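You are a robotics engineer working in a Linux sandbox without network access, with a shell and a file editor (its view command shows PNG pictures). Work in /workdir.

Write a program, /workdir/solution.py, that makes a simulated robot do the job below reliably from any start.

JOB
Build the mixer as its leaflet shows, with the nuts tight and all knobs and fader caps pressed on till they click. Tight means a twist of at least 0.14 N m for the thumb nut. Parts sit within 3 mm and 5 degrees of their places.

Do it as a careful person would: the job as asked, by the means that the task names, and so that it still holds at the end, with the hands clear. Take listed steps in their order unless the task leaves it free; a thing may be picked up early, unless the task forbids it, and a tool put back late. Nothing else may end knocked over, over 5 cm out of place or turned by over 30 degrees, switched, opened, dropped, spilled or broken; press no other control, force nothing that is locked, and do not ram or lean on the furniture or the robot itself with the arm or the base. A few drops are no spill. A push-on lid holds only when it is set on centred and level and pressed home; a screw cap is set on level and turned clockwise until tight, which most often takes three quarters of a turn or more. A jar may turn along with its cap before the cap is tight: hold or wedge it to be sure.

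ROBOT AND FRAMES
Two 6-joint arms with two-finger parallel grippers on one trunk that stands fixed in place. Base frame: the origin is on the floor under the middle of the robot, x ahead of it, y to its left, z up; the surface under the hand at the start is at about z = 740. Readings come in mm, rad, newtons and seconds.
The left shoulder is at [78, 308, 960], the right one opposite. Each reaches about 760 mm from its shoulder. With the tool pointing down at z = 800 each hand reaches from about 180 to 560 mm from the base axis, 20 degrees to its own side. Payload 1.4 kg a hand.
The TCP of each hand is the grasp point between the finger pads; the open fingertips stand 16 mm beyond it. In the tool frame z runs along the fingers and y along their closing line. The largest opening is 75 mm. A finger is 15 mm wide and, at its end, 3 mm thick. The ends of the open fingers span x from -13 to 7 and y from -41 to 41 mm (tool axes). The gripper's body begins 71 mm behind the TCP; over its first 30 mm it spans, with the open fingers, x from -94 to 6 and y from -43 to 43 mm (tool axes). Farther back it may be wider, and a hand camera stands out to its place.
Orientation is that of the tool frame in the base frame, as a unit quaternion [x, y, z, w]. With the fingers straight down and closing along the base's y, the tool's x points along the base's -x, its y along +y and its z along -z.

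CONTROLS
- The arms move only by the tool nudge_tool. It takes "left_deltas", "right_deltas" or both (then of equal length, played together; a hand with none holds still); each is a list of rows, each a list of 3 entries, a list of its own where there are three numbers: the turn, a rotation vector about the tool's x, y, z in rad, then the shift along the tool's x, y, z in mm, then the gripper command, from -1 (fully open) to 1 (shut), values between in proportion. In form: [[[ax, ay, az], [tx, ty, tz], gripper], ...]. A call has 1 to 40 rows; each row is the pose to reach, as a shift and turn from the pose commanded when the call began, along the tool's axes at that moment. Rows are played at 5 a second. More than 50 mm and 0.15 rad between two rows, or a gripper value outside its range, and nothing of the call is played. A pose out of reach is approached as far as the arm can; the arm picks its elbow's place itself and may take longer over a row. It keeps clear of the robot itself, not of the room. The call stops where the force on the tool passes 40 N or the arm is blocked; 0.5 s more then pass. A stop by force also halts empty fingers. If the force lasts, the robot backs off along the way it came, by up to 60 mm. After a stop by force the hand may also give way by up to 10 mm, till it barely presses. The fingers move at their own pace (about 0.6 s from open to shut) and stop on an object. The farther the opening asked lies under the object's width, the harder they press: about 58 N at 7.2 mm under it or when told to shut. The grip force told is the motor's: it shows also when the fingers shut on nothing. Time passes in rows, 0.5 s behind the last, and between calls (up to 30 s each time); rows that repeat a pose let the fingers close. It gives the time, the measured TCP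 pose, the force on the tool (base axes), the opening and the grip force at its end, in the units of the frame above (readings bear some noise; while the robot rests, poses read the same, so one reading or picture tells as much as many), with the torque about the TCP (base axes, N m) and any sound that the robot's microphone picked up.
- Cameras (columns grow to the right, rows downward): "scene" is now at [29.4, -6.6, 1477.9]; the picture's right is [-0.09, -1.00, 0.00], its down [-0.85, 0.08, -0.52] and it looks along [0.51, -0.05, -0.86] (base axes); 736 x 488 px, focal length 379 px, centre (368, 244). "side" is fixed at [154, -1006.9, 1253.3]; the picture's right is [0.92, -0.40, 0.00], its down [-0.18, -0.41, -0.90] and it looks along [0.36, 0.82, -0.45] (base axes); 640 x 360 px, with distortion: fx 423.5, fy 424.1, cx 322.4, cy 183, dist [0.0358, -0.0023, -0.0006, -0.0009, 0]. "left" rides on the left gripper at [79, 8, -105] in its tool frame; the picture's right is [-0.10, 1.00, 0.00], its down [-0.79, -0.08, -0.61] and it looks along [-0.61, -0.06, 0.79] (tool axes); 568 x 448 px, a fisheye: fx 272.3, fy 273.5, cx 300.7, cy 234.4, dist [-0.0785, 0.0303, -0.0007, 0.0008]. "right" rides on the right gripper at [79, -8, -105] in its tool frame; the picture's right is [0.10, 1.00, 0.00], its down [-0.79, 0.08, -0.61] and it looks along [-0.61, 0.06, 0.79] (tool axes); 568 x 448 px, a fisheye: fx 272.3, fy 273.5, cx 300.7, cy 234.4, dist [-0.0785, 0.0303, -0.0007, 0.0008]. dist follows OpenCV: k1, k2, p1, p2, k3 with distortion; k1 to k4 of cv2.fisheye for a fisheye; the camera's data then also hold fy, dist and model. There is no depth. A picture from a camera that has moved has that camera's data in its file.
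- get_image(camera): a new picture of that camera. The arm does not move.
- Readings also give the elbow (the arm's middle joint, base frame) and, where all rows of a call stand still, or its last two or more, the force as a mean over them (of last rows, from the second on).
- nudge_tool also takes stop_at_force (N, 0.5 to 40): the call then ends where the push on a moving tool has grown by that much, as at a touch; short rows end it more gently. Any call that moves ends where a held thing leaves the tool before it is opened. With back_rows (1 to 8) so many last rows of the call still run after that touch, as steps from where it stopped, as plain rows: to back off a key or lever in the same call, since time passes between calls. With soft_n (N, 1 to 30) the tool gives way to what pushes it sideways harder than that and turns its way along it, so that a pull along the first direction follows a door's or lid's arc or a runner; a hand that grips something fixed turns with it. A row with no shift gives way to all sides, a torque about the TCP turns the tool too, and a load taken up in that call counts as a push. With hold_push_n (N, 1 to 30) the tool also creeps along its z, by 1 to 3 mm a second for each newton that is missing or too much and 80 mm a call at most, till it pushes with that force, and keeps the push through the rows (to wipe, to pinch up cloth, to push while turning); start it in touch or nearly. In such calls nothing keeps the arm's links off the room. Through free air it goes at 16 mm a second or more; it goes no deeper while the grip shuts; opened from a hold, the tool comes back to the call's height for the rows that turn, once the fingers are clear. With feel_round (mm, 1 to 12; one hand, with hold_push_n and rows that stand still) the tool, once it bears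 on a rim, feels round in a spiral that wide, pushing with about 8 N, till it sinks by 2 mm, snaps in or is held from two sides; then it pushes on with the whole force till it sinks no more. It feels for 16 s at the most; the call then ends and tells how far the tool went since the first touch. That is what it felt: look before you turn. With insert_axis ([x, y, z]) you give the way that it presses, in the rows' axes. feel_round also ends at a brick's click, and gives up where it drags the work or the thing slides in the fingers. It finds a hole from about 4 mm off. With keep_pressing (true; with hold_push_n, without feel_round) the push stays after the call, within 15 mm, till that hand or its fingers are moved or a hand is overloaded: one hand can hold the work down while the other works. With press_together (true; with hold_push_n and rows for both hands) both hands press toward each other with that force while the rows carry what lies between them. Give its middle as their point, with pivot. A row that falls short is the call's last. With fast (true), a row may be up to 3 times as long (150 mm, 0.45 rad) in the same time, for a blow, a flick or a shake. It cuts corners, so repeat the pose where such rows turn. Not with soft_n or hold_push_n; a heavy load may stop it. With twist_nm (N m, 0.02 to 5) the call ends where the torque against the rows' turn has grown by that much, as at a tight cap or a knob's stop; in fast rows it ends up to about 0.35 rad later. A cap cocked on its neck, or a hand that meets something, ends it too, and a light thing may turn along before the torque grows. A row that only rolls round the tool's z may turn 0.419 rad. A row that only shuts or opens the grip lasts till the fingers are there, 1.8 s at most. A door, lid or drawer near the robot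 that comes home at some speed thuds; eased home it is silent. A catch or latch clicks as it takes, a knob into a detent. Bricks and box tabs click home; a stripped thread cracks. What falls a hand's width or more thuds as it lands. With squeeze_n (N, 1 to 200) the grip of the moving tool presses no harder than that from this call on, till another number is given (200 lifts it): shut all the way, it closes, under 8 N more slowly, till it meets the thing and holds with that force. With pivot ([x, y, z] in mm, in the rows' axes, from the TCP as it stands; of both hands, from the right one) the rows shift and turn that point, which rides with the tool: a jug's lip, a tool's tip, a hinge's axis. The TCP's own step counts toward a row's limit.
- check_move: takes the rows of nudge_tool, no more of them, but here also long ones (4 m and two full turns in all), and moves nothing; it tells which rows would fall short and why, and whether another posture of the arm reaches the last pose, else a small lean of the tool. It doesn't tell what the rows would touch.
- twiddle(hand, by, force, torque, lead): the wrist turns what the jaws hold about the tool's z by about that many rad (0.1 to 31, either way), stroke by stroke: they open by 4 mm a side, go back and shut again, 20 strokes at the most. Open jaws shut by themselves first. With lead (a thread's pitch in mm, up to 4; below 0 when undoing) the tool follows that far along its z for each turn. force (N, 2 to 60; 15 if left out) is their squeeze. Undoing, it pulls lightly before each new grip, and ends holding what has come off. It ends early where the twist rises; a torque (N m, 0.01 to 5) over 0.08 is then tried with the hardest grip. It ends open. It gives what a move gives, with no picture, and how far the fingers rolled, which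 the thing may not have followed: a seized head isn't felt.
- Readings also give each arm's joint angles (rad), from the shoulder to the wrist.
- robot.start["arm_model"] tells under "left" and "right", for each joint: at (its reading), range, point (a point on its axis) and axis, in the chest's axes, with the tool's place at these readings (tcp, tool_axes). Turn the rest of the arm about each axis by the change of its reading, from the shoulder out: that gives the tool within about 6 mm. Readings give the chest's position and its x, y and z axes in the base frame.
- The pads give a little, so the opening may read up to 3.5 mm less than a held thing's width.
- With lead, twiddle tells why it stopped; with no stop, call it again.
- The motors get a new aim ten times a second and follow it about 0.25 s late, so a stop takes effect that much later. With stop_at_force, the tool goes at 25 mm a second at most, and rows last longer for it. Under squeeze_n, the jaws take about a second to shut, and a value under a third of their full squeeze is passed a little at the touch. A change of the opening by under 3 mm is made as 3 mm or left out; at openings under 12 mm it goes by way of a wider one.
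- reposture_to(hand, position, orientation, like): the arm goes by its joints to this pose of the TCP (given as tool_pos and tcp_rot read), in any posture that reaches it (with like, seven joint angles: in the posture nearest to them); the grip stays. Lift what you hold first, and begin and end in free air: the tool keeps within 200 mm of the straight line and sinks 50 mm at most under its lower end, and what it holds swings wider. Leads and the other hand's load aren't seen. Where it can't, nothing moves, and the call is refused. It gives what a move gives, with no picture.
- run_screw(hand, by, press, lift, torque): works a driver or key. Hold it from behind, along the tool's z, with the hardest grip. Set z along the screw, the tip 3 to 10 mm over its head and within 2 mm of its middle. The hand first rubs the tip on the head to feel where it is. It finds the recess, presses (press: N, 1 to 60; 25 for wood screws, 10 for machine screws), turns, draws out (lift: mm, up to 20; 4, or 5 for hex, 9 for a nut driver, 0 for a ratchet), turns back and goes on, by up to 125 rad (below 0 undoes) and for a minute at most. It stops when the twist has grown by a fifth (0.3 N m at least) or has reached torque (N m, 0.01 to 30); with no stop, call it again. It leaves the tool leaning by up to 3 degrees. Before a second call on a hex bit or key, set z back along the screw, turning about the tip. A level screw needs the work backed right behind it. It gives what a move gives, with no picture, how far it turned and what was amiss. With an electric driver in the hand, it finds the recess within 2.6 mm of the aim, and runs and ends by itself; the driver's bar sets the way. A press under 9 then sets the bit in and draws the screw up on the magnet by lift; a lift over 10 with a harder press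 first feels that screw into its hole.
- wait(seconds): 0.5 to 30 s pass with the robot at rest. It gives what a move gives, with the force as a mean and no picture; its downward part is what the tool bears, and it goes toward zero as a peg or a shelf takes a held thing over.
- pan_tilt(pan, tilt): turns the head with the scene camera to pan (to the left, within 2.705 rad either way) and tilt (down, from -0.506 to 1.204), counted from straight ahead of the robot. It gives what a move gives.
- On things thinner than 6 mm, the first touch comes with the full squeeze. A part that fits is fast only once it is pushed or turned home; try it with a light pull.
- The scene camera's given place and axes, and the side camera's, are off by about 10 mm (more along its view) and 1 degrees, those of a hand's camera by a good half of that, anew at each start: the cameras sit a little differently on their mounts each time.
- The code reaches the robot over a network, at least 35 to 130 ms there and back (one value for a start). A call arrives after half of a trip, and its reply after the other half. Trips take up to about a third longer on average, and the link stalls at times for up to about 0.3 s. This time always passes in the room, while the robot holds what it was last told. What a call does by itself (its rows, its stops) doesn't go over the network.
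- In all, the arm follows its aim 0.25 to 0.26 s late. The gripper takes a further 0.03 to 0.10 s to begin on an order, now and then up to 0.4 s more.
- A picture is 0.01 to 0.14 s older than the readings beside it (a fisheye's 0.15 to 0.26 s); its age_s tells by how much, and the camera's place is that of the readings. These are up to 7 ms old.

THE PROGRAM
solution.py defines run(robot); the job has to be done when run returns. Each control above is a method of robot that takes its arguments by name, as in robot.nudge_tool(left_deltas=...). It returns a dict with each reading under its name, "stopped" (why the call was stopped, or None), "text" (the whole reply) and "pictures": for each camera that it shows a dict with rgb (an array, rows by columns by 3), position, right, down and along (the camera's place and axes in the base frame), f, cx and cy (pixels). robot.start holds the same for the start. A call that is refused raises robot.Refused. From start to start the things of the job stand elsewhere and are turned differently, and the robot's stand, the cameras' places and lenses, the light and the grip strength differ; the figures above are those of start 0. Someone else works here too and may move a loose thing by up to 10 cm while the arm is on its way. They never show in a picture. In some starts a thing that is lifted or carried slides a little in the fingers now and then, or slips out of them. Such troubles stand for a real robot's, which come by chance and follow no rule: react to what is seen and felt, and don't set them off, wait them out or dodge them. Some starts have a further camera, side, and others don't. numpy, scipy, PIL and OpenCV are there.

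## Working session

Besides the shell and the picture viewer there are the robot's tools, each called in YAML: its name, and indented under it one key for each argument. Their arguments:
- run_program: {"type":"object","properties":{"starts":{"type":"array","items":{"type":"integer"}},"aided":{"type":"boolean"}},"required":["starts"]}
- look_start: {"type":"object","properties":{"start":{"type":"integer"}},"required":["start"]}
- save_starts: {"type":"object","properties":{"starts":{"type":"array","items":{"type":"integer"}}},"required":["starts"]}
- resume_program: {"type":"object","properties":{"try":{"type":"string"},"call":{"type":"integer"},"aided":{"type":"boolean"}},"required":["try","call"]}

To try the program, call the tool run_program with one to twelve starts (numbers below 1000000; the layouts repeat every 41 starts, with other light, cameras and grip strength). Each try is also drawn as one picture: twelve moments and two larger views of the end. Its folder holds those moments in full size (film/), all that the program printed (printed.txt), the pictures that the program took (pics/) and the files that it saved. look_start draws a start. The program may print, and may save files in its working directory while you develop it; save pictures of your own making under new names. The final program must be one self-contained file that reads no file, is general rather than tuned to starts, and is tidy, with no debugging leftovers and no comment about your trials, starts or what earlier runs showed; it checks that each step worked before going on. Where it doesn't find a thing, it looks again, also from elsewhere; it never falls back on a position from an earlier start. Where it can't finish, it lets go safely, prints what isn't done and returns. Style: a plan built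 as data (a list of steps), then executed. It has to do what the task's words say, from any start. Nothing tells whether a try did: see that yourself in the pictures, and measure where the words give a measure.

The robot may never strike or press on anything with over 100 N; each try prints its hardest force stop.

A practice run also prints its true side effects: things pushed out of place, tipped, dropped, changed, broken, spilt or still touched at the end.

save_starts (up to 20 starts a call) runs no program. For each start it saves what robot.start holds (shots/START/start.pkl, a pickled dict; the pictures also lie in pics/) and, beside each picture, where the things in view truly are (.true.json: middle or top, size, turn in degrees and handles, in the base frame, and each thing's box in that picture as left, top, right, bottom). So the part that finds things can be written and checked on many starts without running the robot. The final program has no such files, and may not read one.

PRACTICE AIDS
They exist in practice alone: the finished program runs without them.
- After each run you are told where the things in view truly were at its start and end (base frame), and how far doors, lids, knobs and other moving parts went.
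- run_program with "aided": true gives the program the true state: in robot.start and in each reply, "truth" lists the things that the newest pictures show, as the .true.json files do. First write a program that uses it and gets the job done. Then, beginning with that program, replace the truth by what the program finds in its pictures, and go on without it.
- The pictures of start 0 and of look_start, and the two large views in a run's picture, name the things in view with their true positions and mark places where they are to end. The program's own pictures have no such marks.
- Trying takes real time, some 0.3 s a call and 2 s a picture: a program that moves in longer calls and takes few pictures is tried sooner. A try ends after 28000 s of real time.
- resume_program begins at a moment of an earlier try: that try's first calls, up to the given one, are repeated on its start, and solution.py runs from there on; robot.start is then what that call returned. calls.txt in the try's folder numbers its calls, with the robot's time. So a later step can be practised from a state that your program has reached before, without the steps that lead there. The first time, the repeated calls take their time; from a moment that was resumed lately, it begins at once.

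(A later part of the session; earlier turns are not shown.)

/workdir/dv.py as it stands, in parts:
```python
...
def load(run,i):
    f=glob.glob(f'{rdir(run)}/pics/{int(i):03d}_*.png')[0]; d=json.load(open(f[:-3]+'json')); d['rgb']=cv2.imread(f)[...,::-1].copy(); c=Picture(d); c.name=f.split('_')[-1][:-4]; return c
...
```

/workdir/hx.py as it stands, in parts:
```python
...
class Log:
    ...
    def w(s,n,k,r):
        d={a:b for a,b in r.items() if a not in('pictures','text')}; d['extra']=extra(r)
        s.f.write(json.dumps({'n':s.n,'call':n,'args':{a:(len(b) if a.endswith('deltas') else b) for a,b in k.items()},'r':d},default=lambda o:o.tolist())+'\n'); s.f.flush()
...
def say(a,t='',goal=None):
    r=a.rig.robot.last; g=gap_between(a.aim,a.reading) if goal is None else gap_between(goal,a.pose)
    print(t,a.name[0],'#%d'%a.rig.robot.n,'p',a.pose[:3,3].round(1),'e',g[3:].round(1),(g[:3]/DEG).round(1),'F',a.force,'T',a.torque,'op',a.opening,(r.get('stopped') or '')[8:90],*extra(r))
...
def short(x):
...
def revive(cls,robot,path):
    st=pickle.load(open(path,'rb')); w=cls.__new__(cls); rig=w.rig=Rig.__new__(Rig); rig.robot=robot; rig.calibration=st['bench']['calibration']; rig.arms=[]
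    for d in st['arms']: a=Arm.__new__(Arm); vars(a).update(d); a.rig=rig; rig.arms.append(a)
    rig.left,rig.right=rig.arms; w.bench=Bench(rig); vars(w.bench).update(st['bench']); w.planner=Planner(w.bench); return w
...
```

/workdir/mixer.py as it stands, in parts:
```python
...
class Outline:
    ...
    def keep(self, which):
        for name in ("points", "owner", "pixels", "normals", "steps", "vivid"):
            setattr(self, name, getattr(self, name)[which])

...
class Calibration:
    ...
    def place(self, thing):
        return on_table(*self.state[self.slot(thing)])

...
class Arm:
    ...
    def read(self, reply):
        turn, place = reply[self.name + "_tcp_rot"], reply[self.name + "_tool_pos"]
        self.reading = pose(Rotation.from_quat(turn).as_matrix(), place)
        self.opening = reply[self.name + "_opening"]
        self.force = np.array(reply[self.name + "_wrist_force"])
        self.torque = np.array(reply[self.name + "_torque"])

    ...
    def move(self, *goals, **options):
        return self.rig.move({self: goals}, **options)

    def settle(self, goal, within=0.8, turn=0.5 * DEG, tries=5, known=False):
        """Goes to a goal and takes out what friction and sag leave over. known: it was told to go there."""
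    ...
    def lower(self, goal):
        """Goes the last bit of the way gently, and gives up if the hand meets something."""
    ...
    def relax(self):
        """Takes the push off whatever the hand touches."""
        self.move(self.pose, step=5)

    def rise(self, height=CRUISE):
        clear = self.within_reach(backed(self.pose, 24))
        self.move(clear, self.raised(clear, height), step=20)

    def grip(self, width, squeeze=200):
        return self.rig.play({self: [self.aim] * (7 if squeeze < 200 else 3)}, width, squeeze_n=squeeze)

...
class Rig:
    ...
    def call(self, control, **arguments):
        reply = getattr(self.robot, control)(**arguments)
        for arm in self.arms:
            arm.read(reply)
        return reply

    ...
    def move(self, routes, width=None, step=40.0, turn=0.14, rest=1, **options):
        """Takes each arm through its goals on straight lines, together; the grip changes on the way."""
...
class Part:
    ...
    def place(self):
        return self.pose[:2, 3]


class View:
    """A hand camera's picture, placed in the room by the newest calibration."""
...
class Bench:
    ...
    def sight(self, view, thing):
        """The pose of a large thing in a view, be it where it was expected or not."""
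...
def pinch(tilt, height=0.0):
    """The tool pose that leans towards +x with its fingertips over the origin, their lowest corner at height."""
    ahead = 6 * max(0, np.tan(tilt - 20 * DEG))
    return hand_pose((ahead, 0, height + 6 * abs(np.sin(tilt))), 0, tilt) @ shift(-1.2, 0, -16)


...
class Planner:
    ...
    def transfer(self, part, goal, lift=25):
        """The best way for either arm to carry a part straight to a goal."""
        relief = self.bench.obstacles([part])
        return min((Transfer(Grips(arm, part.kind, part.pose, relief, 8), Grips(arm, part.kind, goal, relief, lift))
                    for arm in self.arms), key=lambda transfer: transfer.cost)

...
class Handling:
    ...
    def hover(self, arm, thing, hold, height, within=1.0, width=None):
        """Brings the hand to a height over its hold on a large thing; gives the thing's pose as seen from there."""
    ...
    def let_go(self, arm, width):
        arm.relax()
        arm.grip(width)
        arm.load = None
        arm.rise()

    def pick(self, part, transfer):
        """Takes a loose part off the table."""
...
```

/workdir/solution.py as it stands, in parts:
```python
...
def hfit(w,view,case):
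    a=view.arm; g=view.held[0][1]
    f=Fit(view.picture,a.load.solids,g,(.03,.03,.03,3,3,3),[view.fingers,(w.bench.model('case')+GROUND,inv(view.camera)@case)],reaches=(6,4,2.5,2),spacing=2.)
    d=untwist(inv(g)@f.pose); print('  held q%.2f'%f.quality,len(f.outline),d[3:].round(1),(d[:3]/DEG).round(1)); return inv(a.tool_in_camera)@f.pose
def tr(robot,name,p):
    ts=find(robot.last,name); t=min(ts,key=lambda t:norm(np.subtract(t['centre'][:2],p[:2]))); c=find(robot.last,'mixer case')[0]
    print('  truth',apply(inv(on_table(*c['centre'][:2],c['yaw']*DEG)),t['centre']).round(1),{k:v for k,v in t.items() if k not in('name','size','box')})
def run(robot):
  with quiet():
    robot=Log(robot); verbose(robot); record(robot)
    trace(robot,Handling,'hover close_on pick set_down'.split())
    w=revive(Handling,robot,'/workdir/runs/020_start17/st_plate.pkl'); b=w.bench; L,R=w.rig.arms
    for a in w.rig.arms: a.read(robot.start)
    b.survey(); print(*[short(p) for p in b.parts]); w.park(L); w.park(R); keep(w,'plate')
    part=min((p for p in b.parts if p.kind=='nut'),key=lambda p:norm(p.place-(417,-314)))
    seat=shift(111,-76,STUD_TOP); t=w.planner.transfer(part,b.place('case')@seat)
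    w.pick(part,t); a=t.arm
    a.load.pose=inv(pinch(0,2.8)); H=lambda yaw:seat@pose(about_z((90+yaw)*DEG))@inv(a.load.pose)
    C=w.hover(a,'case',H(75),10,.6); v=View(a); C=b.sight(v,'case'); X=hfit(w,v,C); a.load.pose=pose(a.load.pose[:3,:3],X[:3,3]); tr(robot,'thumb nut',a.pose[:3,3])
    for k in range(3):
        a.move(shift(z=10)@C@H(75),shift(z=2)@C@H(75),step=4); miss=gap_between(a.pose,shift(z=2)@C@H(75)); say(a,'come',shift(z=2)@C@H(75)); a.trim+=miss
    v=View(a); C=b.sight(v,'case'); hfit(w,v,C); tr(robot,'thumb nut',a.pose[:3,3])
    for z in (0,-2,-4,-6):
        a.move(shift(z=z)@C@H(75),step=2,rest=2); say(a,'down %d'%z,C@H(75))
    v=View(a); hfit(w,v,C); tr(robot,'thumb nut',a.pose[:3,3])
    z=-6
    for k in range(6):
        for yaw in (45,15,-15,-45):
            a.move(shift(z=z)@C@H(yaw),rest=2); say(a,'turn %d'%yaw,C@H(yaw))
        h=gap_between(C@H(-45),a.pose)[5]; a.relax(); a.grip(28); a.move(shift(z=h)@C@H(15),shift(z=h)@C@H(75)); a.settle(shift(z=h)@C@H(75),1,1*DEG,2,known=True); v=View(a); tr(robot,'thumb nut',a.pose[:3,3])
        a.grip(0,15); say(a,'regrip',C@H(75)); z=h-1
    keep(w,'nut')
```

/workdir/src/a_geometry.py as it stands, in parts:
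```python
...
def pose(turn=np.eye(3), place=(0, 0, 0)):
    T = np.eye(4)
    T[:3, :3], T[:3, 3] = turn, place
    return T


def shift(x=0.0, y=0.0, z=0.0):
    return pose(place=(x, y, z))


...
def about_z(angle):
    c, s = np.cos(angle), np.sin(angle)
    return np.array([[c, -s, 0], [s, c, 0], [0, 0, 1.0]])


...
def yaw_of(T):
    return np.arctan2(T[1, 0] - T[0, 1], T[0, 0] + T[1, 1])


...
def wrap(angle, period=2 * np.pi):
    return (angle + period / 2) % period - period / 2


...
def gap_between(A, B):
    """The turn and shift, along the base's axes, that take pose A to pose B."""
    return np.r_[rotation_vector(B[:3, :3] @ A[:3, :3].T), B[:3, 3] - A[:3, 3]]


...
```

```bash
cd /workdir; tail -2 runs/021_start17/calls.txt | cut -c1-150; cp solution.py exp1.py; python3 - <<'E'
s=open('exp1.py').read()
s=s[:s.index("    w=revive")]+'''    w=revive(Handling,robot,'/workdir/runs/021_start17/st_nut.pkl'); b=w.bench; L,R=w.rig.arms; a=R; a.load=None
    for x in w.rig.arms: x.read(robot.start)
    seat=shift(111,-76,PLATE_TOP); H=lambda yaw,t=0:seat@pose(about_z((90+yaw)*DEG))@pinch(t*DEG,4)
    a.grip(30); C=b.sight(View(a),'case'); a.settle(shift(z=3)@C@H(20))
    for by in (27,25):
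        r=w.rig.call('twiddle',hand='right',by=by,force=15,lead=.7); a.aim=a.reading; a.width=a.opening; View(a); tr(robot,'thumb nut',a.pose[:3,3]); say(a,'twiddle')
    a.grip(32); a.rise(); C=w.hover(a,'case',H(70,24),14,1.); a.lower(C@H(70,24))
    def stroke(tw,sq):
        a.grip(0,sq); r=a.move(*[C@H(y,24) for y in range(62,-19,-8)],turn=.149,twist_nm=tw); print('  yaw %.1f'%(yaw_of(inv(C@H(70,24)@inv(H(70,24)))@a.pose@inv(H(70,24)))/DEG),'tw',tw,'sq',sq, r['stopped']); say(a,'stroke')
        y=wrap(yaw_of(a.pose@inv(C@H(0,24))))/DEG; a.relax(); a.grip(32); a.move(*[C@H(v,24) for v in np.linspace(y,70,int((70-y)/8)+2)[1:]],turn=.149); View(a); tr(robot,'thumb nut',a.pose[:3,3]); return r['stopped']
    n=0
    for k in range(14):
        n+=bool(stroke(.2,15))
        if n==2: break
    keep(w,'tight')
    for tw,sq in((2,10),(2,15),(2,25),(.3,200),(.45,200),(.7,200),(1.,200),(2,200)): stroke(tw,sq)
    a.rise()
    for kind,near,seat,top in(('red',(373,-184),shift(23,52,SHAFT_TOP),18),('cap',(371,-261),shift(23,-38,LEVER_TOP),12)):
        part=min((p for p in b.parts if p.kind==kind),key=lambda p:norm(p.place-near)); t=w.planner.transfer(part,b.place('case')@seat@shift(z=-15)); w.pick(part,t); a=t.arm
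        G=lambda:seat@inv(a.load.pose)
        C=w.hover(a,'case',G(),10,.6); v=View(a); C=b.sight(v,'case'); X=hfit(w,v,C); a.load.pose=pose(a.load.pose[:3,:3],X[:3,3]); print(short(t),(G()[:3,:3]).round(2).tolist())
        for dx in (4,3,2,1,0):
            g=C@shift(dx,0)@G()
            for k in range(2):
                a.move(shift(z=10)@g,shift(z=2)@g,step=4); miss=gap_between(a.pose,shift(z=2)@g); a.trim+=miss*.8
            a.move(shift(z=-5)@g,step=2,rest=2); say(a,'try dx %d'%dx,C@G())
            if gap_between(g,a.pose)[5]<-2.5: break
        v=View(a); hfit(w,v,C)
        if kind!='cap': tr(robot,'red knob',a.pose[:3,3])
        for z in range(-9,-46,-4):
            r=a.move(shift(z=z)@C@G(),step=2,rest=2); say(a,'press %d'%z,C@G())
            if r['stopped']: break
        v=View(a); hfit(w,v,C); w.let_go(a,a.opening+12); View(a)
        if kind!='cap': tr(robot,'red knob',a.pose[:3,3])
    keep(w,'knob')
'''
open('solution.py','w').write(s)
E
```

```text
372 556.1 s get_image
373 558.7 s nudge_tool
```

```bash
cd /workdir; ls; ls runs; wc -l src/*.py; cat solution.py
```

```text
__pycache__
cal.pkl
crop.py
dv.py
exp1.py
gs.pkl
gs2.pkl
hx.py
ids.sh
kin.py
lg.py
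lib.py
mdl.py
mixer.py
mk.sh
mont.py
o.sh
pics
poses.pkl
poses2.pkl
runs
shots
show.py
solution.py
src
start0
sv.py
t1.py
t10.py
t11.py
t12.py
t13.py
t14.py
t15.py
t16.py
t17.py
t18.py
t19.py
t2.py
t3.py
t4.py
t4b.py
t4c.py
t5.py
t6.py
t7.py
t8.py
t9.py
trk.py
truth.py
v
003_start1
004_start1
005_start10
005_start7
006_start12
006_start24
007_start24
008_start24
009_start24
010_start12
011_start12
012_start12
013_start12
014_start12
015_start12
016_start1
016_start10
016_start16
016_start17
016_start2
016_start7
017_start1
017_start10
017_start12
017_start13
017_start17
017_start24
017_start4
017_start7
018_start7
019_start10
019_start17
019_start4
019_start7
020_start10
020_start17
020_start4
020_start7
021_start17
  151 src/a_geometry.py
  265 src/b_vision.py
  114 src/c_models.py
  241 src/d_rig.py
  181 src/e_views.py
  159 src/f_bench.py
  250 src/g_planning.py
  265 src/h_work.py
 1626 total
import sys; sys.path.insert(0,'/workdir')
from hx import *
def hfit(w,view,case):
    a=view.arm; g=view.held[0][1]
    f=Fit(view.picture,a.load.solids,g,(.03,.03,.03,3,3,3),[view.fingers,(w.bench.model('case')+GROUND,inv(view.camera)@case)],reaches=(6,4,2.5,2),spacing=2.)
    d=untwist(inv(g)@f.pose); print('  held q%.2f'%f.quality,len(f.outline),d[3:].round(1),(d[:3]/DEG).round(1)); return inv(a.tool_in_camera)@f.pose
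def tr(robot,name,p):
    ts=find(robot.last,name); t=min(ts,key=lambda t:norm(np.subtract(t['centre'][:2],p[:2]))); c=find(robot.last,'mixer case')[0]
    print('  truth',apply(inv(on_table(*c['centre'][:2],c['yaw']*DEG)),t['centre']).round(1),{k:v for k,v in t.items() if k not in('name','size','box')})
def run(robot):
  with quiet():
    robot=Log(robot); verbose(robot); record(robot)
    trace(robot,Handling,'hover close_on pick set_down'.split())
    w=revive(Handling,robot,'/workdir/runs/021_start17/st_nut.pkl'); b=w.bench; L,R=w.rig.arms; a=R; a.load=None
    for x in w.rig.arms: x.read(robot.start)
    seat=shift(111,-76,PLATE_TOP); H=lambda yaw,t=0:seat@pose(about_z((90+yaw)*DEG))@pinch(t*DEG,4)
    a.grip(30); C=b.sight(View(a),'case'); a.settle(shift(z=3)@C@H(20))
    for by in (27,25):
        r=w.rig.call('twiddle',hand='right',by=by,force=15,lead=.7); a.aim=a.reading; a.width=a.opening; View(a); tr(robot,'thumb nut',a.pose[:3,3]); say(a,'twiddle')
    a.grip(32); a.rise(); C=w.hover(a,'case',H(70,24),14,1.); a.lower(C@H(70,24))
    def stroke(tw,sq):
        a.grip(0,sq); r=a.move(*[C@H(y,24) for y in range(62,-19,-8)],turn=.149,twist_nm=tw); print('  yaw %.1f'%(yaw_of(inv(C@H(70,24)@inv(H(70,24)))@a.pose@inv(H(70,24)))/DEG),'tw',tw,'sq',sq, r['stopped']); say(a,'stroke')
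        y=wrap(yaw_of(a.pose@inv(C@H(0,24))))/DEG; a.relax(); a.grip(32); a.move(*[C@H(v,24) for v in np.linspace(y,70,int((70-y)/8)+2)[1:]],turn=.149); View(a); tr(robot,'thumb nut',a.pose[:3,3]); return r['stopped']
    n=0
    for k in range(14):
        n+=bool(stroke(.2,15))
        if n==2: break
    keep(w,'tight')
    for tw,sq in((2,10),(2,15),(2,25),(.3,200),(.45,200),(.7,200),(1.,200),(2,200)): stroke(tw,sq)
    a.rise()
    for kind,near,seat,top in(('red',(373,-184),shift(23,52,SHAFT_TOP),18),('cap',(371,-261),shift(23,-38,LEVER_TOP),12)):
        part=min((p for p in b.parts if p.kind==kind),key=lambda p:norm(p.place-near)); t=w.planner.transfer(part,b.place('case')@seat@shift(z=-15)); w.pick(part,t); a=t.arm
        G=lambda:seat@inv(a.load.pose)
        C=w.hover(a,'case',G(),10,.6); v=View(a); C=b.sight(v,'case'); X=hfit(w,v,C); a.load.pose=pose(a.load.pose[:3,:3],X[:3,3]); print(short(t),(G()[:3,:3]).round(2).tolist())
        for dx in (4,3,2,1,0):
            g=C@shift(dx,0)@G()
            for k in range(2):
                a.move(shift(z=10)@g,shift(z=2)@g,step=4); miss=gap_between(a.pose,shift(z=2)@g); a.trim+=miss*.8
            a.move(shift(z=-5)@g,step=2,rest=2); say(a,'try dx %d'%dx,C@G())
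            if gap_between(g,a.pose)[5]<-2.5: break
        v=View(a); hfit(w,v,C)
        if kind!='cap': tr(robot,'red knob',a.pose[:3,3])
        for z in range(-9,-46,-4):
            r=a.move(shift(z=z)@C@G(),step=2,rest=2); say(a,'press %d'%z,C@G())
            if r['stopped']: break
        v=View(a); hfit(w,v,C); w.let_go(a,a.opening+12); View(a)
        if kind!='cap': tr(robot,'red knob',a.pose[:3,3])
    keep(w,'knob')
```

resume_program:
  try: "021_start17"
  call: 373
  aided: true

```text
start 17: the program ran to its end; ended at 618 s after 12 calls; force stops 0; side effects: none; picture: runs/022_start17/film.png
truly, at the start (base frame, mm): mixer case middle [559.0, 60.0, 770.0], turned -91.0 degrees; channel card middle [546.0, 378.0, 776.0], turned -92.0 degrees; channel card middle [542.0, 246.0, 776.0], turned -92.0 degrees; channel card middle [544.0, 334.0, 776.0], turned -92.0 degrees; main card middle [543.0, 290.0, 776.0], turned -92.0 degrees; faceplate middle [632.0, -354.0, 758.0], turned -172.0 degrees; thumb nut middle [389.0, 369.0, 746.0], turned -126.0 degrees; thumb nut middle [570.0, 433.0, 746.0], turned -171.0 degrees; thumb nut middle [417.0, -314.0, 746.0], turned 88.0 degrees; thumb nut middle [460.0, -378.0, 746.0], turned 3.0 degrees; red knob middle [627.0, 451.0, 749.0], turned -26.0 degrees; red knob middle [423.0, 148.0, 749.0], turned 76.0 degrees; red knob middle [421.0, -84.0, 749.0], turned 105.0 degrees; blue knob middle [425.0, 84.0, 749.0], turned 39.0 degrees; blue knob middle [645.0, -167.0, 749.0], turned -52.0 degrees; blue knob middle [384.0, -98.0, 749.0], turned -172.0 degrees
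truly, at the end (base frame, mm): mixer case middle [464.0, 6.0, 770.0], turned -85.0 degrees; channel card middle [458.0, 74.0, 778.0], turned -85.0 degrees; channel card middle [467.0, -17.0, 778.0], turned -84.0 degrees; channel card middle [462.0, 29.0, 778.0], turned -84.0 degrees; main card middle [471.0, -63.0, 778.0], turned -84.0 degrees; faceplate middle [464.0, 6.0, 808.0], turned -85.0 degrees; thumb nut middle [389.0, 369.0, 746.0], turned -126.0 degrees; thumb nut middle [570.0, 433.0, 746.0], turned -171.0 degrees; thumb nut middle [399.0, -112.0, 803.0], turned 110.0 degrees; thumb nut middle [460.0, -378.0, 746.0], turned 3.0 degrees; red knob middle [627.0, 451.0, 749.0], turned -26.0 degrees; red knob middle [388.0, 276.0, 749.0], turned 150.0 degrees; red knob middle [391.0, -187.0, 749.0], turned 45.0 degrees; blue knob middle [417.0, 320.0, 749.0], turned 114.0 degrees; blue knob middle [645.0, -167.0, 749.0], turned -52.0 degrees; blue knob middle [479.0, -190.0, 749.0], turned 173.0 degrees
  File "/workdir/mixer.py", line 663, in within_reach
    raise Trouble(f"the {self.name} arm does not reach")
mixer.Trouble: the right arm does not reach
```

```bash
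cd /workdir; cat src/a_geometry.py src/b_vision.py src/c_models.py
```

```text
"""Builds the kit mixer: cards, faceplate, thumb nuts, knobs and fader caps.

Lengths are in mm and angles in rad. Poses are 4 x 4 matrices in the robot's base frame unless a
name says otherwise. The hand cameras fit outline models of the parts to their pictures; the same
fits calibrate the arms, and every grasp and fit is steered and checked by them.
"""
import copy
import itertools

import cv2
import numpy as np
from numpy.linalg import inv, norm
from scipy.spatial.transform import Rotation

TABLE = 740.0
UP = np.array([0.0, 0.0, 1.0])
DEG = np.pi / 180


class Trouble(Exception):
    """A step did not work."""


# ---------------------------------------------------------------- geometry

def pose(turn=np.eye(3), place=(0, 0, 0)):
    T = np.eye(4)
    T[:3, :3], T[:3, 3] = turn, place
    return T


def shift(x=0.0, y=0.0, z=0.0):
    return pose(place=(x, y, z))


def rotation(vector):
    return Rotation.from_rotvec(vector).as_matrix()


def rotation_vector(R):
    return Rotation.from_matrix(R[..., :3, :3]).as_rotvec()


def about_z(angle):
    c, s = np.cos(angle), np.sin(angle)
    return np.array([[c, -s, 0], [s, c, 0], [0, 0, 1.0]])


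def on_table(x, y, yaw=0.0):
    return pose(about_z(yaw), (x, y, TABLE))


def yaw_of(T):
    return np.arctan2(T[1, 0] - T[0, 1], T[0, 0] + T[1, 1])


def lean_of(T):
    return np.arccos(np.clip(T[2, 2], -1, 1))


def levelled(T):
    return pose(about_z(yaw_of(T)), T[:3, 3])


def wrap(angle, period=2 * np.pi):
    return (angle + period / 2) % period - period / 2


def apply(T, points):
    return np.asarray(points, float) @ T[:3, :3].T + T[:3, 3]


def twist(x):
    return pose(rotation(x[:3]), x[3:])


def untwist(T):
    return np.r_[rotation_vector(T), T[:3, 3]]


def gap_between(A, B):
    """The turn and shift, along the base's axes, that take pose A to pose B."""
    return np.r_[rotation_vector(B[:3, :3] @ A[:3, :3].T), B[:3, 3] - A[:3, 3]]


def moved(T, gap):
    return pose(rotation(gap[:3]) @ T[:3, :3], T[:3, 3] + gap[3:])


def hand_pose(place, yaw, tilt):
    """Fingers down, leaning by tilt so that they point towards yaw, and closing level across it."""
    return pose(about_z(yaw) @ rotation([0, -tilt, 0]) @ np.diag([-1.0, 1, -1]), place)


def backed(T, distance):
    """A tool pose drawn back as steeply upwards as its fingers can leave what lies between them."""
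    way = UP - T[2, 1] * T[:3, 1]
    return shift(*(distance * way / norm(way))) @ T


# ---------------------------------------------------------------- kinematics

ARM_BASE = np.array([60.0, 300.0, 960.0])
SHOULDER_AHEAD, UPPER_ARM, FOREARM, FOREARM_BEND, WRIST_LINK = 20.0, 264.0, 252.25, 0.2402, 74.0
TCP_FROM_WRIST = np.array([44.0, 0.0, 166.3])
JOINT_LOW = np.array([-2.4, -1.4, 0.75, -1.44, 0.2, -1.93])
JOINT_HIGH = np.array([2.4, 1.9, 2.8, 1.44, 2.94, 1.93])


def forward(q, side):
    """The tool pose at joint angles q and its Jacobian (turn, shift). side: 1 left, -1 right."""
    across = np.array([-np.sin(q[0]), np.cos(q[0]), 0])
    out = np.cross(across, UP)
    pitches = np.cumsum(q[1:4]) - [0, FOREARM_BEND, 0]
    links = np.outer(np.sin(pitches), out) + np.outer(np.cos(pitches), UP)
    base = ARM_BASE * [1, side, 1]
    points = np.cumsum([base, SHOULDER_AHEAD * out, *(links * [[UPPER_ARM], [FOREARM], [WRIST_LINK]]), 0 * UP], 0)
    hinge = np.cross(across, links[2])
    z = np.cos(q[4]) * across + np.sin(q[4]) * links[2]
    x = np.cos(q[5]) * hinge + np.sin(q[5]) * np.cross(z, hinge)
    R = np.c_[x, np.cross(z, x), z]
    tcp = points[-1] + R @ TCP_FROM_WRIST
    axes = np.array([UP, across, across, across, hinge, z])
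    return pose(R, tcp), np.vstack([axes.T, np.cross(axes, tcp - points).T])


def backward(T, side):
    """Joint angles for one tool pose or many; out of reach the elbow's angle falls below its bend."""
    x, z = T[..., :3, 0], T[..., :3, 2]
    wrist = T[..., :3, 3] - T[..., :3, :3] @ TCP_FROM_WRIST - ARM_BASE * [1, side, 1]
    swing = np.arctan2(wrist[..., 1], wrist[..., 0])
    c, s = np.cos(swing), np.sin(swing)
    pitch = np.arctan2(z[..., 0] * c + z[..., 1] * s, z[..., 2]) % (2 * np.pi)
    hinge = np.stack([np.cos(pitch) * c, np.cos(pitch) * s, -np.sin(pitch)], -1)
    roll = np.arctan2((x * np.cross(z, hinge)).sum(-1), (x * hinge).sum(-1))
    out = norm(wrist[..., :2], axis=-1) - SHOULDER_AHEAD - WRIST_LINK * np.sin(pitch)
    up = wrist[..., 2] - WRIST_LINK * np.cos(pitch)
    cosine = (out ** 2 + up ** 2 - UPPER_ARM ** 2 - FOREARM ** 2) / (2 * UPPER_ARM * FOREARM)
    bend = np.arccos(np.clip(cosine, -1, 1))
    shoulder = np.arctan2(out, up) - np.arctan2(FOREARM * np.sin(bend), UPPER_ARM + FOREARM * np.cos(bend))
    elbow = bend + FOREARM_BEND
    return np.stack([swing, shoulder, elbow - np.maximum(cosine - 1, 0), pitch - shoulder - elbow,
                     np.arccos(np.clip(z[..., 1] * c - z[..., 0] * s, -1, 1)), roll], -1)


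def ease(T, side):
    """How far (rad) the joints stay inside their comfortable ranges at a tool pose; below 0 outside."""
    q = backward(np.asarray(T), side)
    return np.minimum(q - JOINT_LOW, JOINT_HIGH - q).min(-1)


# ---------------------------------------------------------------- pictures and outline fitting

ANY = (-1, -1, -1)
OPPONENT = np.array([[0.4, 0.55, 0.25], [0.95, -1.05, 0.1], [0.45, 0.45, -0.9]])
BODY_ROW = 325  # the gripper's body fills a hand camera's picture from this row on


class Picture:
    """A camera's picture with its lens model. Points are in the camera's own frame."""

    def __init__(self, data):
        self.rgb = np.asarray(data["rgb"])
        axes = Rotation.from_matrix(np.array([data["right"], data["down"], data["along"]]).T)
        self.pose = pose(axes.as_matrix(), data["position"])
        self.focal = np.array([data["f"], data.get("fy", data["f"])])
        self.centre = np.array([data["cx"], data["cy"]])
        self.fisheye = data["dist"] if data.get("model") == "fisheye" else None
        self.slopes = {}

    def stretch(self, angle):
        return np.polyval([*self.fisheye[::-1], 1], angle ** 2)

    def project(self, points):
        if self.fisheye is None:
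            return points[..., :2] / points[..., 2:] * self.focal + self.centre
        radius = norm(points[..., :2], axis=-1) + 1e-9
        angle = np.minimum(np.arctan2(radius, points[..., 2]), 1.6)
        return points[..., :2] * (angle * self.stretch(angle) / radius)[..., None] * self.focal + self.centre

    def rays(self, pixels):
        flat = (np.asarray(pixels, float) - self.centre) / self.focal
        radius = norm(flat, axis=-1) + 1e-9
        angle = np.arctan(radius)
        if self.fisheye is not None:
            for _ in range(8):
                angle = radius / self.stretch(angle)
        return np.concatenate([flat * (np.sin(angle) / radius)[..., None], np.cos(angle)[..., None]], -1)

    def shows(self, pixels, rim=5):
        rows, columns = self.rgb.shape[:2]
        if self.fisheye is None:
            return ((pixels > rim) & (pixels < [columns - 1 - rim, rows - 1 - rim])).all(-1)
        inside = ((pixels > rim) & (pixels < [columns - 1 - rim, BODY_ROW])).all(-1)
        return inside & (norm((pixels - self.centre) / self.focal, axis=-1) < 0.98)

    def colours(self, pixels):
        pixels = pixels.astype(np.float32)
        return cv2.remap(self.rgb, pixels[..., 0], pixels[..., 1], cv2.INTER_LINEAR).astype(float)

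    def gradients(self, blur):
        if blur not in self.slopes:
            smooth = cv2.GaussianBlur(self.rgb.astype(np.float32), (0, 0), blur)
            level = cv2.GaussianBlur(smooth.mean(2), (0, 0), 3)[..., None]
            gain = (130 / (level + 30)) ** 0.7 * blur / 8
            smooth = smooth @ OPPONENT.T.astype(np.float32)
            self.slopes[blur] = [cv2.Sobel(smooth, cv2.CV_32F, *way) * gain for way in ((1, 0), (0, 1))]
        return self.slopes[blur]


class Solid:
    """A convex body between two matching polygons. flat: a mark on a surface; vivid: known by its hue alone."""

    def __init__(self, lower, upper, top, side=None, tracked=True, flat=False, vivid=False):
        V = self.corners = np.vstack([lower, upper]).astype(float)
        n = len(lower)
        i, j = np.arange(n), (np.arange(n) + 1) % n
        self.middle = V.mean(0)
        self.radius = norm(V - self.middle, axis=1).max()
        normals = np.vstack([np.cross(V[j + n] - V[i], V[i + n] - V[j]), np.cross(V[1] - V[0], V[2] - V[1]),
                             np.cross(V[n + 1] - V[n], V[n + 2] - V[n + 1])])
        faces = np.vstack([(V[i] + V[j] + V[i + n] + V[j + n]) / 4, V[:n].mean(0), V[n:].mean(0)])
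        outward = np.sign(((faces - self.middle) * normals).sum(1))
        self.normals = normals * (outward / norm(normals, axis=1))[:, None]
        self.offsets = (self.normals * faces).sum(1)
        edges = np.vstack([np.c_[i + n, j + n, i, 0 * i + n + 1], np.c_[i, j, i, 0 * i + n], np.c_[j, j + n, i, j]])
        self.edges = edges[:n] if flat else edges  # two corners and two faces each
        self.sharp = (self.normals[self.edges[:, 2]] * self.normals[self.edges[:, 3]]).sum(1) < 0.6
        side = np.multiply(top, 0.62) if side is None else side
        self.colours = np.where((self.normals[:, 2] > 0.6)[:, None] | flat, top, side).astype(float)
        self.tracked, self.vivid = tracked, vivid

    def at(self, T):
        other = copy.copy(self)
        other.corners, other.middle, other.normals = apply(T, self.corners), apply(T, self.middle), self.normals @ T[:3, :3].T
        other.offsets = self.offsets + other.normals @ T[:3, 3]
        return other


def box(xs, ys, zs, *colours, **options):
    ring = [(xs[0], ys[0]), (xs[1], ys[0]), (xs[1], ys[1]), (xs[0], ys[1])]
    return Solid(*([(x, y, z) for x, y in ring] for z in zs), *colours, **options)


def around(middle, half):
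    return middle - half, middle + half


def cylinder(x, y, radius, zs, *colours, sides=16, **options):
    angles = np.arange(sides) * 2 * np.pi / sides
    ring = np.c_[np.cos(angles), np.sin(angles)] * 2 / (1 + np.cos(np.pi / sides))
    rings = (np.c_[ring * r + (x, y), np.full(sides, z)] for r, z in zip(np.broadcast_to(radius, 2), zs))
    return Solid(*rings, *colours, **options)


def cast(scene, rays):
    """Colour, index and distance of the solid that each ray meets. scene: (solids, pose) pairs."""
    colour, index, depth = np.full((len(rays), 3), -1.0), np.full(len(rays), -1), np.full(len(rays), np.inf)
    count = itertools.count()
    for solids, T in scene:
        eye, ways = -T[:3, 3] @ T[:3, :3], rays @ T[:3, :3]
        for solid, k in zip(solids, count):
            sight = solid.middle - eye
            tangent = sight @ sight - solid.radius ** 2
            near = np.nonzero(ways @ sight > (np.sqrt(tangent) if tangent > 0 else -np.inf))[0]
            if len(near):
                slope = ways[near] @ solid.normals.T
                reach = (solid.offsets - solid.normals @ eye) / np.where(abs(slope) < 1e-9, 1e-9, slope)
                entries = np.where(slope <= -1e-9, reach, -np.inf)
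                entry, leave = entries.max(1), np.where(slope > -1e-9, reach, np.inf).min(1)
                hit = (0 < entry) & (entry < leave) & (entry < depth[near])
                near = near[hit]
                colour[near], index[near], depth[near] = solid.colours[entries.argmax(1)[hit]], k, entry[hit]
    return colour, index, depth


class Outline:
    """The visible edge points of a model, with their normals and colour steps in a picture."""

    def __init__(self, picture, solids, T, others=(), spacing=4.0):
        self.picture = picture
        eye = -T[:3, 3] @ T[:3, :3]
        ends, owner = [], []
        for k, solid in enumerate(solids):
            if solid.tracked:
                a, b = (solid.normals @ eye > solid.offsets)[solid.edges[:, 2:]].T
                ends.append(solid.corners[solid.edges[(a != b) | (a & b & solid.sharp), :2]])
                owner += [k] * len(ends[-1])
        ends = np.vstack(ends)
        lengths = norm(np.diff(picture.project(apply(T, ends)), axis=1)[:, 0], axis=1)
        counts = np.minimum(lengths / spacing + np.arange(len(ends)) * 0.618 % 1, 60).astype(int)
        edge = np.repeat(np.arange(len(ends)), counts)
        part = (np.arange(len(edge)) - (np.cumsum(counts) - counts)[edge] + 0.5) / counts[edge]
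        along = (ends[:, 1] - ends[:, 0])[edge]
        self.points, self.owner = ends[edge, 0] + part[:, None] * along, np.array(owner, int)[edge]
        self.pixels = picture.project(apply(T, self.points))
        along = picture.project(apply(T, self.points + along * 1e-3)) - self.pixels
        self.normals = along[:, ::-1] * [-1, 1] / (norm(along, axis=1)[:, None] + 1e-12)
        self.steps, self.vivid = np.zeros_like(self.points), np.array([solid.vivid for solid in solids])[self.owner]
        self.keep(picture.shows(self.pixels))
        beside = np.vstack([self.pixels + 0.6 * self.normals, self.pixels - 0.6 * self.normals])
        colour, index, depth = (np.array(np.split(a, 2)) for a in cast([(solids, T), *others], picture.rays(beside)))
        own = index == self.owner
        in_front = np.where(own, np.inf, depth).min(0) > norm(apply(T, self.points), axis=1) - 6
        unknown = colour[..., 0] < 0
        steps = (colour[0] - colour[1]) @ OPPONENT.T
        sizes = norm(steps, axis=1)
        steps[self.vivid, 0] = 0
        self.steps = np.where(unknown.any(0)[:, None], 0, steps / (norm(steps, axis=1)[:, None] + 1e-9))
        self.keep(own.any(0) & in_front & (unknown.any(0) | (sizes > 22)) & ~(unknown.all(0) & own.all(0)))

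    def __len__(self):
        return len(self.points)

    def keep(self, which):
        for name in ("points", "owner", "pixels", "normals", "steps", "vivid"):
            setattr(self, name, getattr(self, name)[which])

    def response(self, offsets, blur):
        """How strongly the picture shows each point's edge at the given pixel offsets from it."""
        at = (self.pixels[:, None] + offsets).astype(np.float32)
        gx, gy = (cv2.remap(g, at[..., 0], at[..., 1], cv2.INTER_CUBIC if blur < 1 else cv2.INTER_LINEAR)
                  for g in self.picture.gradients(blur))
        nx, ny = self.normals.T[..., None, None].astype(np.float32)
        across, along = gx * nx + gy * ny, gy * nx - gx * ny
        size = norm(across, axis=-1)
        terms = across * self.steps[:, None].astype(np.float32)
        hue = terms[..., 1] + terms[..., 2]
        expected = hue + np.where(self.vivid[:, None], np.minimum(0.7 * abs(across[..., 0]), 2 * hue), terms[..., 0])
        match = np.where(self.steps.any(1)[:, None], expected, 0.7 * size)
        return match * np.clip(match / (np.hypot(size, 1.5 * norm(along, axis=-1)) + 1e-3), 0, 1)

    def nearest_edges(self, reach):
        """For each point the offset of the best edge along its normal, and a weight for it."""
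        way = np.arange(-reach - 0.5, reach + 0.51, 0.5)
        offsets, aside = way[:, None] * self.normals[:, None], 0.8 * self.normals[:, None, ::-1] * [1, -1]
        r = sum(self.response(offsets + s * aside, 0.8 if reach < 6 else 1.2) for s in (-1, 1)) / 2
        mid = r[:, 1:-1]
        peaks = (mid >= r[:, :-2]) & (mid > r[:, 2:]) & (mid > 2.2)
        merit = peaks * mid / (mid + 6) * np.exp(-0.7 * (way[1:-1] / reach) ** 2)
        best = merit.argmax(1)
        a, b, c = (r[np.arange(len(r)), best + k] for k in range(3))
        between = 0.25 * np.clip((a - c) / np.minimum(a - 2 * b + c, -1e-6), -1, 1)
        return way[best + 1] + between, (merit.max(1) > 0) * b / (b + 6)

    def jacobian(self, T, normals):
        """Pixel shifts along the normals for a small turn and shift of the model in its own frame."""
        points = apply(T, self.points)
        pixels = self.picture.project(points)
        slopes = np.stack([((self.picture.project(points + 0.01 * axis) - pixels) * normals).sum(1) * 100
                           for axis in T[:3, :3].T], 1)
        return np.c_[np.cross(self.points, slopes), slopes]


class Fit:
    """A model drawn onto a picture's edges, from `start`, and held near `guess` by `spread`."""

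    def __init__(self, picture, solids, guess, spread, others=(), start=None, reaches=(10, 6, 4, 2.5, 2), spacing=4.0):
        self.pose, self.quality, self.merit = guess if start is None else start, 0.0, 0.0
        prior = np.diag(np.asarray(spread, float) ** -2)
        for reach in reaches:
            outline = Outline(picture, solids, self.pose, others, spacing)
            if len(outline) < 8:
                return
            offsets, strength = outline.nearest_edges(reach)
            A, away, x = outline.jacobian(self.pose, outline.normals), untwist(inv(guess) @ self.pose), np.zeros(6)
            for limit in np.geomspace(reach * 1.3, max(reach * 0.4, 1.3), 6):
                weights = strength * np.clip(1 - ((offsets - A @ x) / limit) ** 2, 0, 1) ** 2 / (reach * 0.35) ** 2
                self.information = A.T @ (A * weights[:, None]) + prior
                x = np.linalg.solve(self.information, A.T @ (weights * offsets) - prior @ away)
            self.pose = self.pose @ twist(x)
        self.outline, self.found = outline, (strength > 0) & (abs(offsets - A @ x) < 1)
        self.quality = self.found.mean()
        self.merit = self.quality * len(outline) ** 0.3


def likely_poses(picture, solids, T, others, slide, roll, zoom, count):
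    """Poses near T whose outlines match best when slid (px), rolled and zoomed in the picture."""
    outline = Outline(picture, solids, T, others, 5.0)
    if len(outline) < 8:
        return []
    outline.keep(np.random.default_rng(0).permutation(len(outline))[:300])
    n, step, middle = len(outline), 2.5, outline.pixels.mean(0)
    spokes = outline.pixels - middle
    size = norm(spokes, axis=1).max()
    half, pad = int(slide / step) + 1, int(size * np.hypot(roll, zoom) / step) + 2
    line = np.arange(-half - pad, half + pad + 1) * step
    r = outline.response(np.stack(np.meshgrid(line, line), -1).reshape(-1, 2), 1.6).reshape(n, len(line), -1)
    windows = np.lib.stride_tricks.sliding_window_view(r / (r + 6), (2 * half + 1,) * 2, axis=(1, 2))
    trials = []
    for angle, scale in itertools.product(*(np.arange(-int(v * size / 4), int(v * size / 4) + 1) * 4 / size
                                            for v in (roll, zoom))):
        warped = (1 + scale) * spokes @ about_z(angle)[:2, :2]
        column, row = (np.round((warped - spokes) / step).astype(int) + pad).T
        scores = windows[np.arange(n), row, column].sum(0)
        best = np.array(np.unravel_index(scores.argmax(), scores.shape))
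        trials.append((scores.max(), middle + warped + step * (best[::-1] - half)))
    chosen, poses = [], []
    for _, pixels in sorted(trials, key=lambda trial: -trial[0]):
        if len(chosen) < count and all(norm(pixels - other, axis=1).mean() > 5 for other in chosen):
            chosen.append(pixels)
            X, damping = T, np.diag(np.array([0.01, 0.01, 0.05, 30, 30, 30]) ** -2)
            for _ in range(3):
                A = np.vstack([outline.jacobian(X, axis) for axis in np.eye(2)])
                miss = (pixels - picture.project(apply(X, outline.points))).T.ravel()
                X = X @ twist(np.linalg.solve(A.T @ A / n + damping, A.T @ miss / n))
            poses.append(X)
    return poses


def locate(picture, solids, guess, spread, others=(), slide=40, roll=6 * DEG, zoom=0.08, count=3):
    """The best fit of a model whose pose in the camera's frame is roughly known."""
    starts = [guess] + likely_poses(picture, solids, guess, others, slide, roll, zoom, count)
    return max((Fit(picture, solids, guess, spread, others, start) for start in starts), key=lambda fit: fit.merit)


# ---------------------------------------------------------------- the kit and the fingers
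# The mixer's frame has x towards the MAIN side, y towards the GAIN row and z up from its foot.

COLUMNS = (-69, -23, 23, 69)  # CH1, CH2, CH3, MAIN
GAIN_ROW, TONE_ROW, MAIN_ROW, FADER_ROW = 52, 14, -36, -38
STUDS = [(x, y) for x in (-111, 111) for y in (-76, 76)]
RACK_SLOTS = (-66, -22, 22, 66)
RACK_FLOOR, CASE_FLOOR, PLATE_FOOT, PLATE_TOP, STUD_TOP, SHAFT_TOP, LEVER_TOP = 6.0, 8.0, 49.0, 50.5, 60.5, 68.0, 63.0
HANDLE_X, HANDLE_Z = 111.0, 31.0
SIGNS = (-1, 1)
GROUND = [box((-900, 900), (-900, 900), (-20, 0), (112, 130, 145), tracked=False)]


def card_model(main, x=0.0, z=0.0):
    board = ((200, 75, 65), (125, 38, 25)) if main else ((70, 125, 75), (40, 58, 25))
    solids = [box(around(x, 1.26), (-72, 72), (z, z + 35.7), *board)]
    solids += [box(around(x, 2.4), (s * 72, s * 80), (z, z + 37.7), (62, 60, 60), (38, 35, 35)) for s in SIGNS]
    for y in (GAIN_ROW, MAIN_ROW if main else TONE_ROW):
        solids += [box(around(x, 5.85), around(y, 6.9), (z + 26.6, z + 39.5), (55, 90, 95), (40, 58, 52)),
                   cylinder(x, y, 2.5, (z + 39.5, z + 60), (170, 165, 160), (125, 115, 105), sides=10)]
    if not main:
        solids += [box(around(x, 4.7), around(FADER_ROW, 31.9), (z + 28.6, z + 39.7), ANY),
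                   box(around(x, 1.2), around(FADER_ROW, 4), (z + 39.7, z + 55), ANY)]
    return solids


def rack_model():
    solids = [box((-88.2, 88.2), (-83.1, 83.1), (0, RACK_FLOOR), (155, 115, 75))]
    for a, b in zip((-89.5, *RACK_SLOTS), (*RACK_SLOTS, 89.5)):
        solids += [box((a + 1.6, b - 1.6), around(s * 64, 4.9), (RACK_FLOOR, 26), (190, 140, 90), (110, 70, 35))
                   for s in SIGNS]
    return solids


def case_model():
    wall, red = ((80, 80, 82), (48, 48, 50)), (175, 50, 40)
    solids = [box((-122, 122), (-86, 86), (2, CASE_FLOOR), (35, 105, 55))]
    for s in SIGNS:
        solids += [box((-126.7, 126.7), (s * 85.9, s * 89.5), (2, PLATE_FOOT), *wall),
                   box((s * 122, s * 126.7), (-86, 86), (2, PLATE_FOOT), *wall),
                   box((s * 126.7, s * 137.1), (-90.7, 90.7), (2, 48.2), (125, 85, 60))]
        for x in COLUMNS:
            main = x == COLUMNS[-1]
            solids.append(box(around(x + s * 4.7, 1.75), (-29.6, 29.6), (CASE_FLOOR, 12.8), red if main else (40, 40, 40)))
            solids += [box(around(x + s * 6.2, 1.6), around(end * 78.9, 7.2), (CASE_FLOOR, 42.3), red if main else (200, 195, 175))
                       for end in SIGNS]
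    for x, y in STUDS:
        solids += [cylinder(x, y, 5.5, (CASE_FLOOR, PLATE_FOOT), (170, 170, 170), ANY, sides=6, tracked=False),
                   cylinder(x, y, 1.9, (PLATE_FOOT, STUD_TOP), ANY, sides=8)]
    return solids


def plate_model(z=0.0, hole=(85, 100, 110)):
    cream, face = (225, 215, 190), (z + 1.5, z + 1.52)
    solids = [box((-125, 125), (-90, 90), (z, face[0]), cream, cream)]
    for x in COLUMNS:
        main = x == COLUMNS[-1]
        solids += [cylinder(x, y, 4.35, face, hole, flat=True) for y in (GAIN_ROW, MAIN_ROW if main else TONE_ROW)]
        if not main:
            solids.append(box(around(x, 2.7), around(FADER_ROW, 28), face, hole, flat=True))
    solids += [cylinder(x, y, 3.4, face, hole, flat=True) for x, y in STUDS]
    for k, lamp in enumerate([(170, 60, 50), (200, 160, 60)] + [(75, 130, 70)] * 4):
        solids += [box(around(x, 3.1), around(23.1 - 5.83 * k, 1.6), face, lamp, flat=True) for x in (64, 74)]
    for x in (-HANDLE_X, HANDLE_X):
        solids += [cylinder(x, y, 5, (face[0], z + 30), ANY, sides=6, tracked=False) for y in (-32, 32)]
        solids.append(box(around(x, 4), (-36, 36), around(z + HANDLE_Z, 4), ANY, tracked=False))
    return solids


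def round_model(profile, colour, vivid=True):
    """A turned part from its (radius, height) steps."""
    return [cylinder(0, 0, *zip(a, b), colour, colour, sides=20, vivid=vivid) for a, b in zip(profile, profile[1:])]


KNOB = ((8.5, 0), (8.5, 15.6), (7.1, 18))
PART_MODELS = {
    "nut": round_model(((7, 0), (9.4, 3.7), (9.4, 11.3), (3, 13)), (150, 115, 30))
    + [cylinder(0, 0, 2.5, (13, 13.02), (40, 28, 8), flat=True)],
    "red": round_model(KNOB, (140, 30, 28)),
    "blue": round_model(KNOB, (35, 65, 140)),
    "yellow": round_model(KNOB, (160, 125, 20)),
    "black": round_model(((14, 0), (14, 15.6), (12.6, 18)), (30, 30, 32), vivid=False),
    "cap": [box((-6.6, 6.6), (-11.9, 11.9), (0, 12.4), (215, 205, 195), (85, 85, 85)),
            box((-6.4, 6.4), (-0.6, 0.6), (12.4, 12.42), (60, 55, 50), flat=True)],
}


def closed_model():
    """What shows of the mixer once the faceplate is on."""
    solids = [box((-126.7, 126.7), (-89.5, 89.5), (2, PLATE_FOOT), (48, 48, 50), (48, 48, 50))]
    solids += [box((s * 126.7, s * 137.1), (-90.7, 90.7), (2, 48.2), (125, 85, 60)) for s in SIGNS]
    solids += [cylinder(x, y, 1.9, (PLATE_TOP, STUD_TOP), ANY, sides=8) for x, y in STUDS]
    for x in COLUMNS:
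        main = x == COLUMNS[-1]
        solids += [cylinder(x, y, 2.5, (PLATE_TOP, SHAFT_TOP), (170, 165, 160), (125, 115, 105), sides=10)
                   for y in (GAIN_ROW, MAIN_ROW if main else TONE_ROW)]
        if not main:
            solids.append(box(around(x, 1.2), around(FADER_ROW, 4), (PLATE_TOP, LEVER_TOP), ANY))
    return solids + plate_model(PLATE_FOOT, (70, 65, 55))


# A finger's sections from tip to root, in the tool's frame: z, x from, x to, y from, y to.
FINGER = ((16, -4.7, 7.2, 0, 2.6), (-8.9, -24.8, 6.5, 0.3, 7.4), (-48, -65.8, 7.2, 4.2, 22.9), (-70, -80, 7, 4, 24))


def finger_model(opening):
    solids = []
    for s in SIGNS:
        rings = [[(x, s * (opening / 2 + y), z) for x, y in ((x0, y0), (x1, y0), (x1, y1), (0.3 * x0 + 0.7 * x1, y1))]
                 for z, x0, x1, y0, y1 in FINGER]
        solids += [Solid(rings[k + 1], rings[k], (30, 30, 32), (30, 30, 32), tracked=k < 2) for k in range(3)]
    return solids
```

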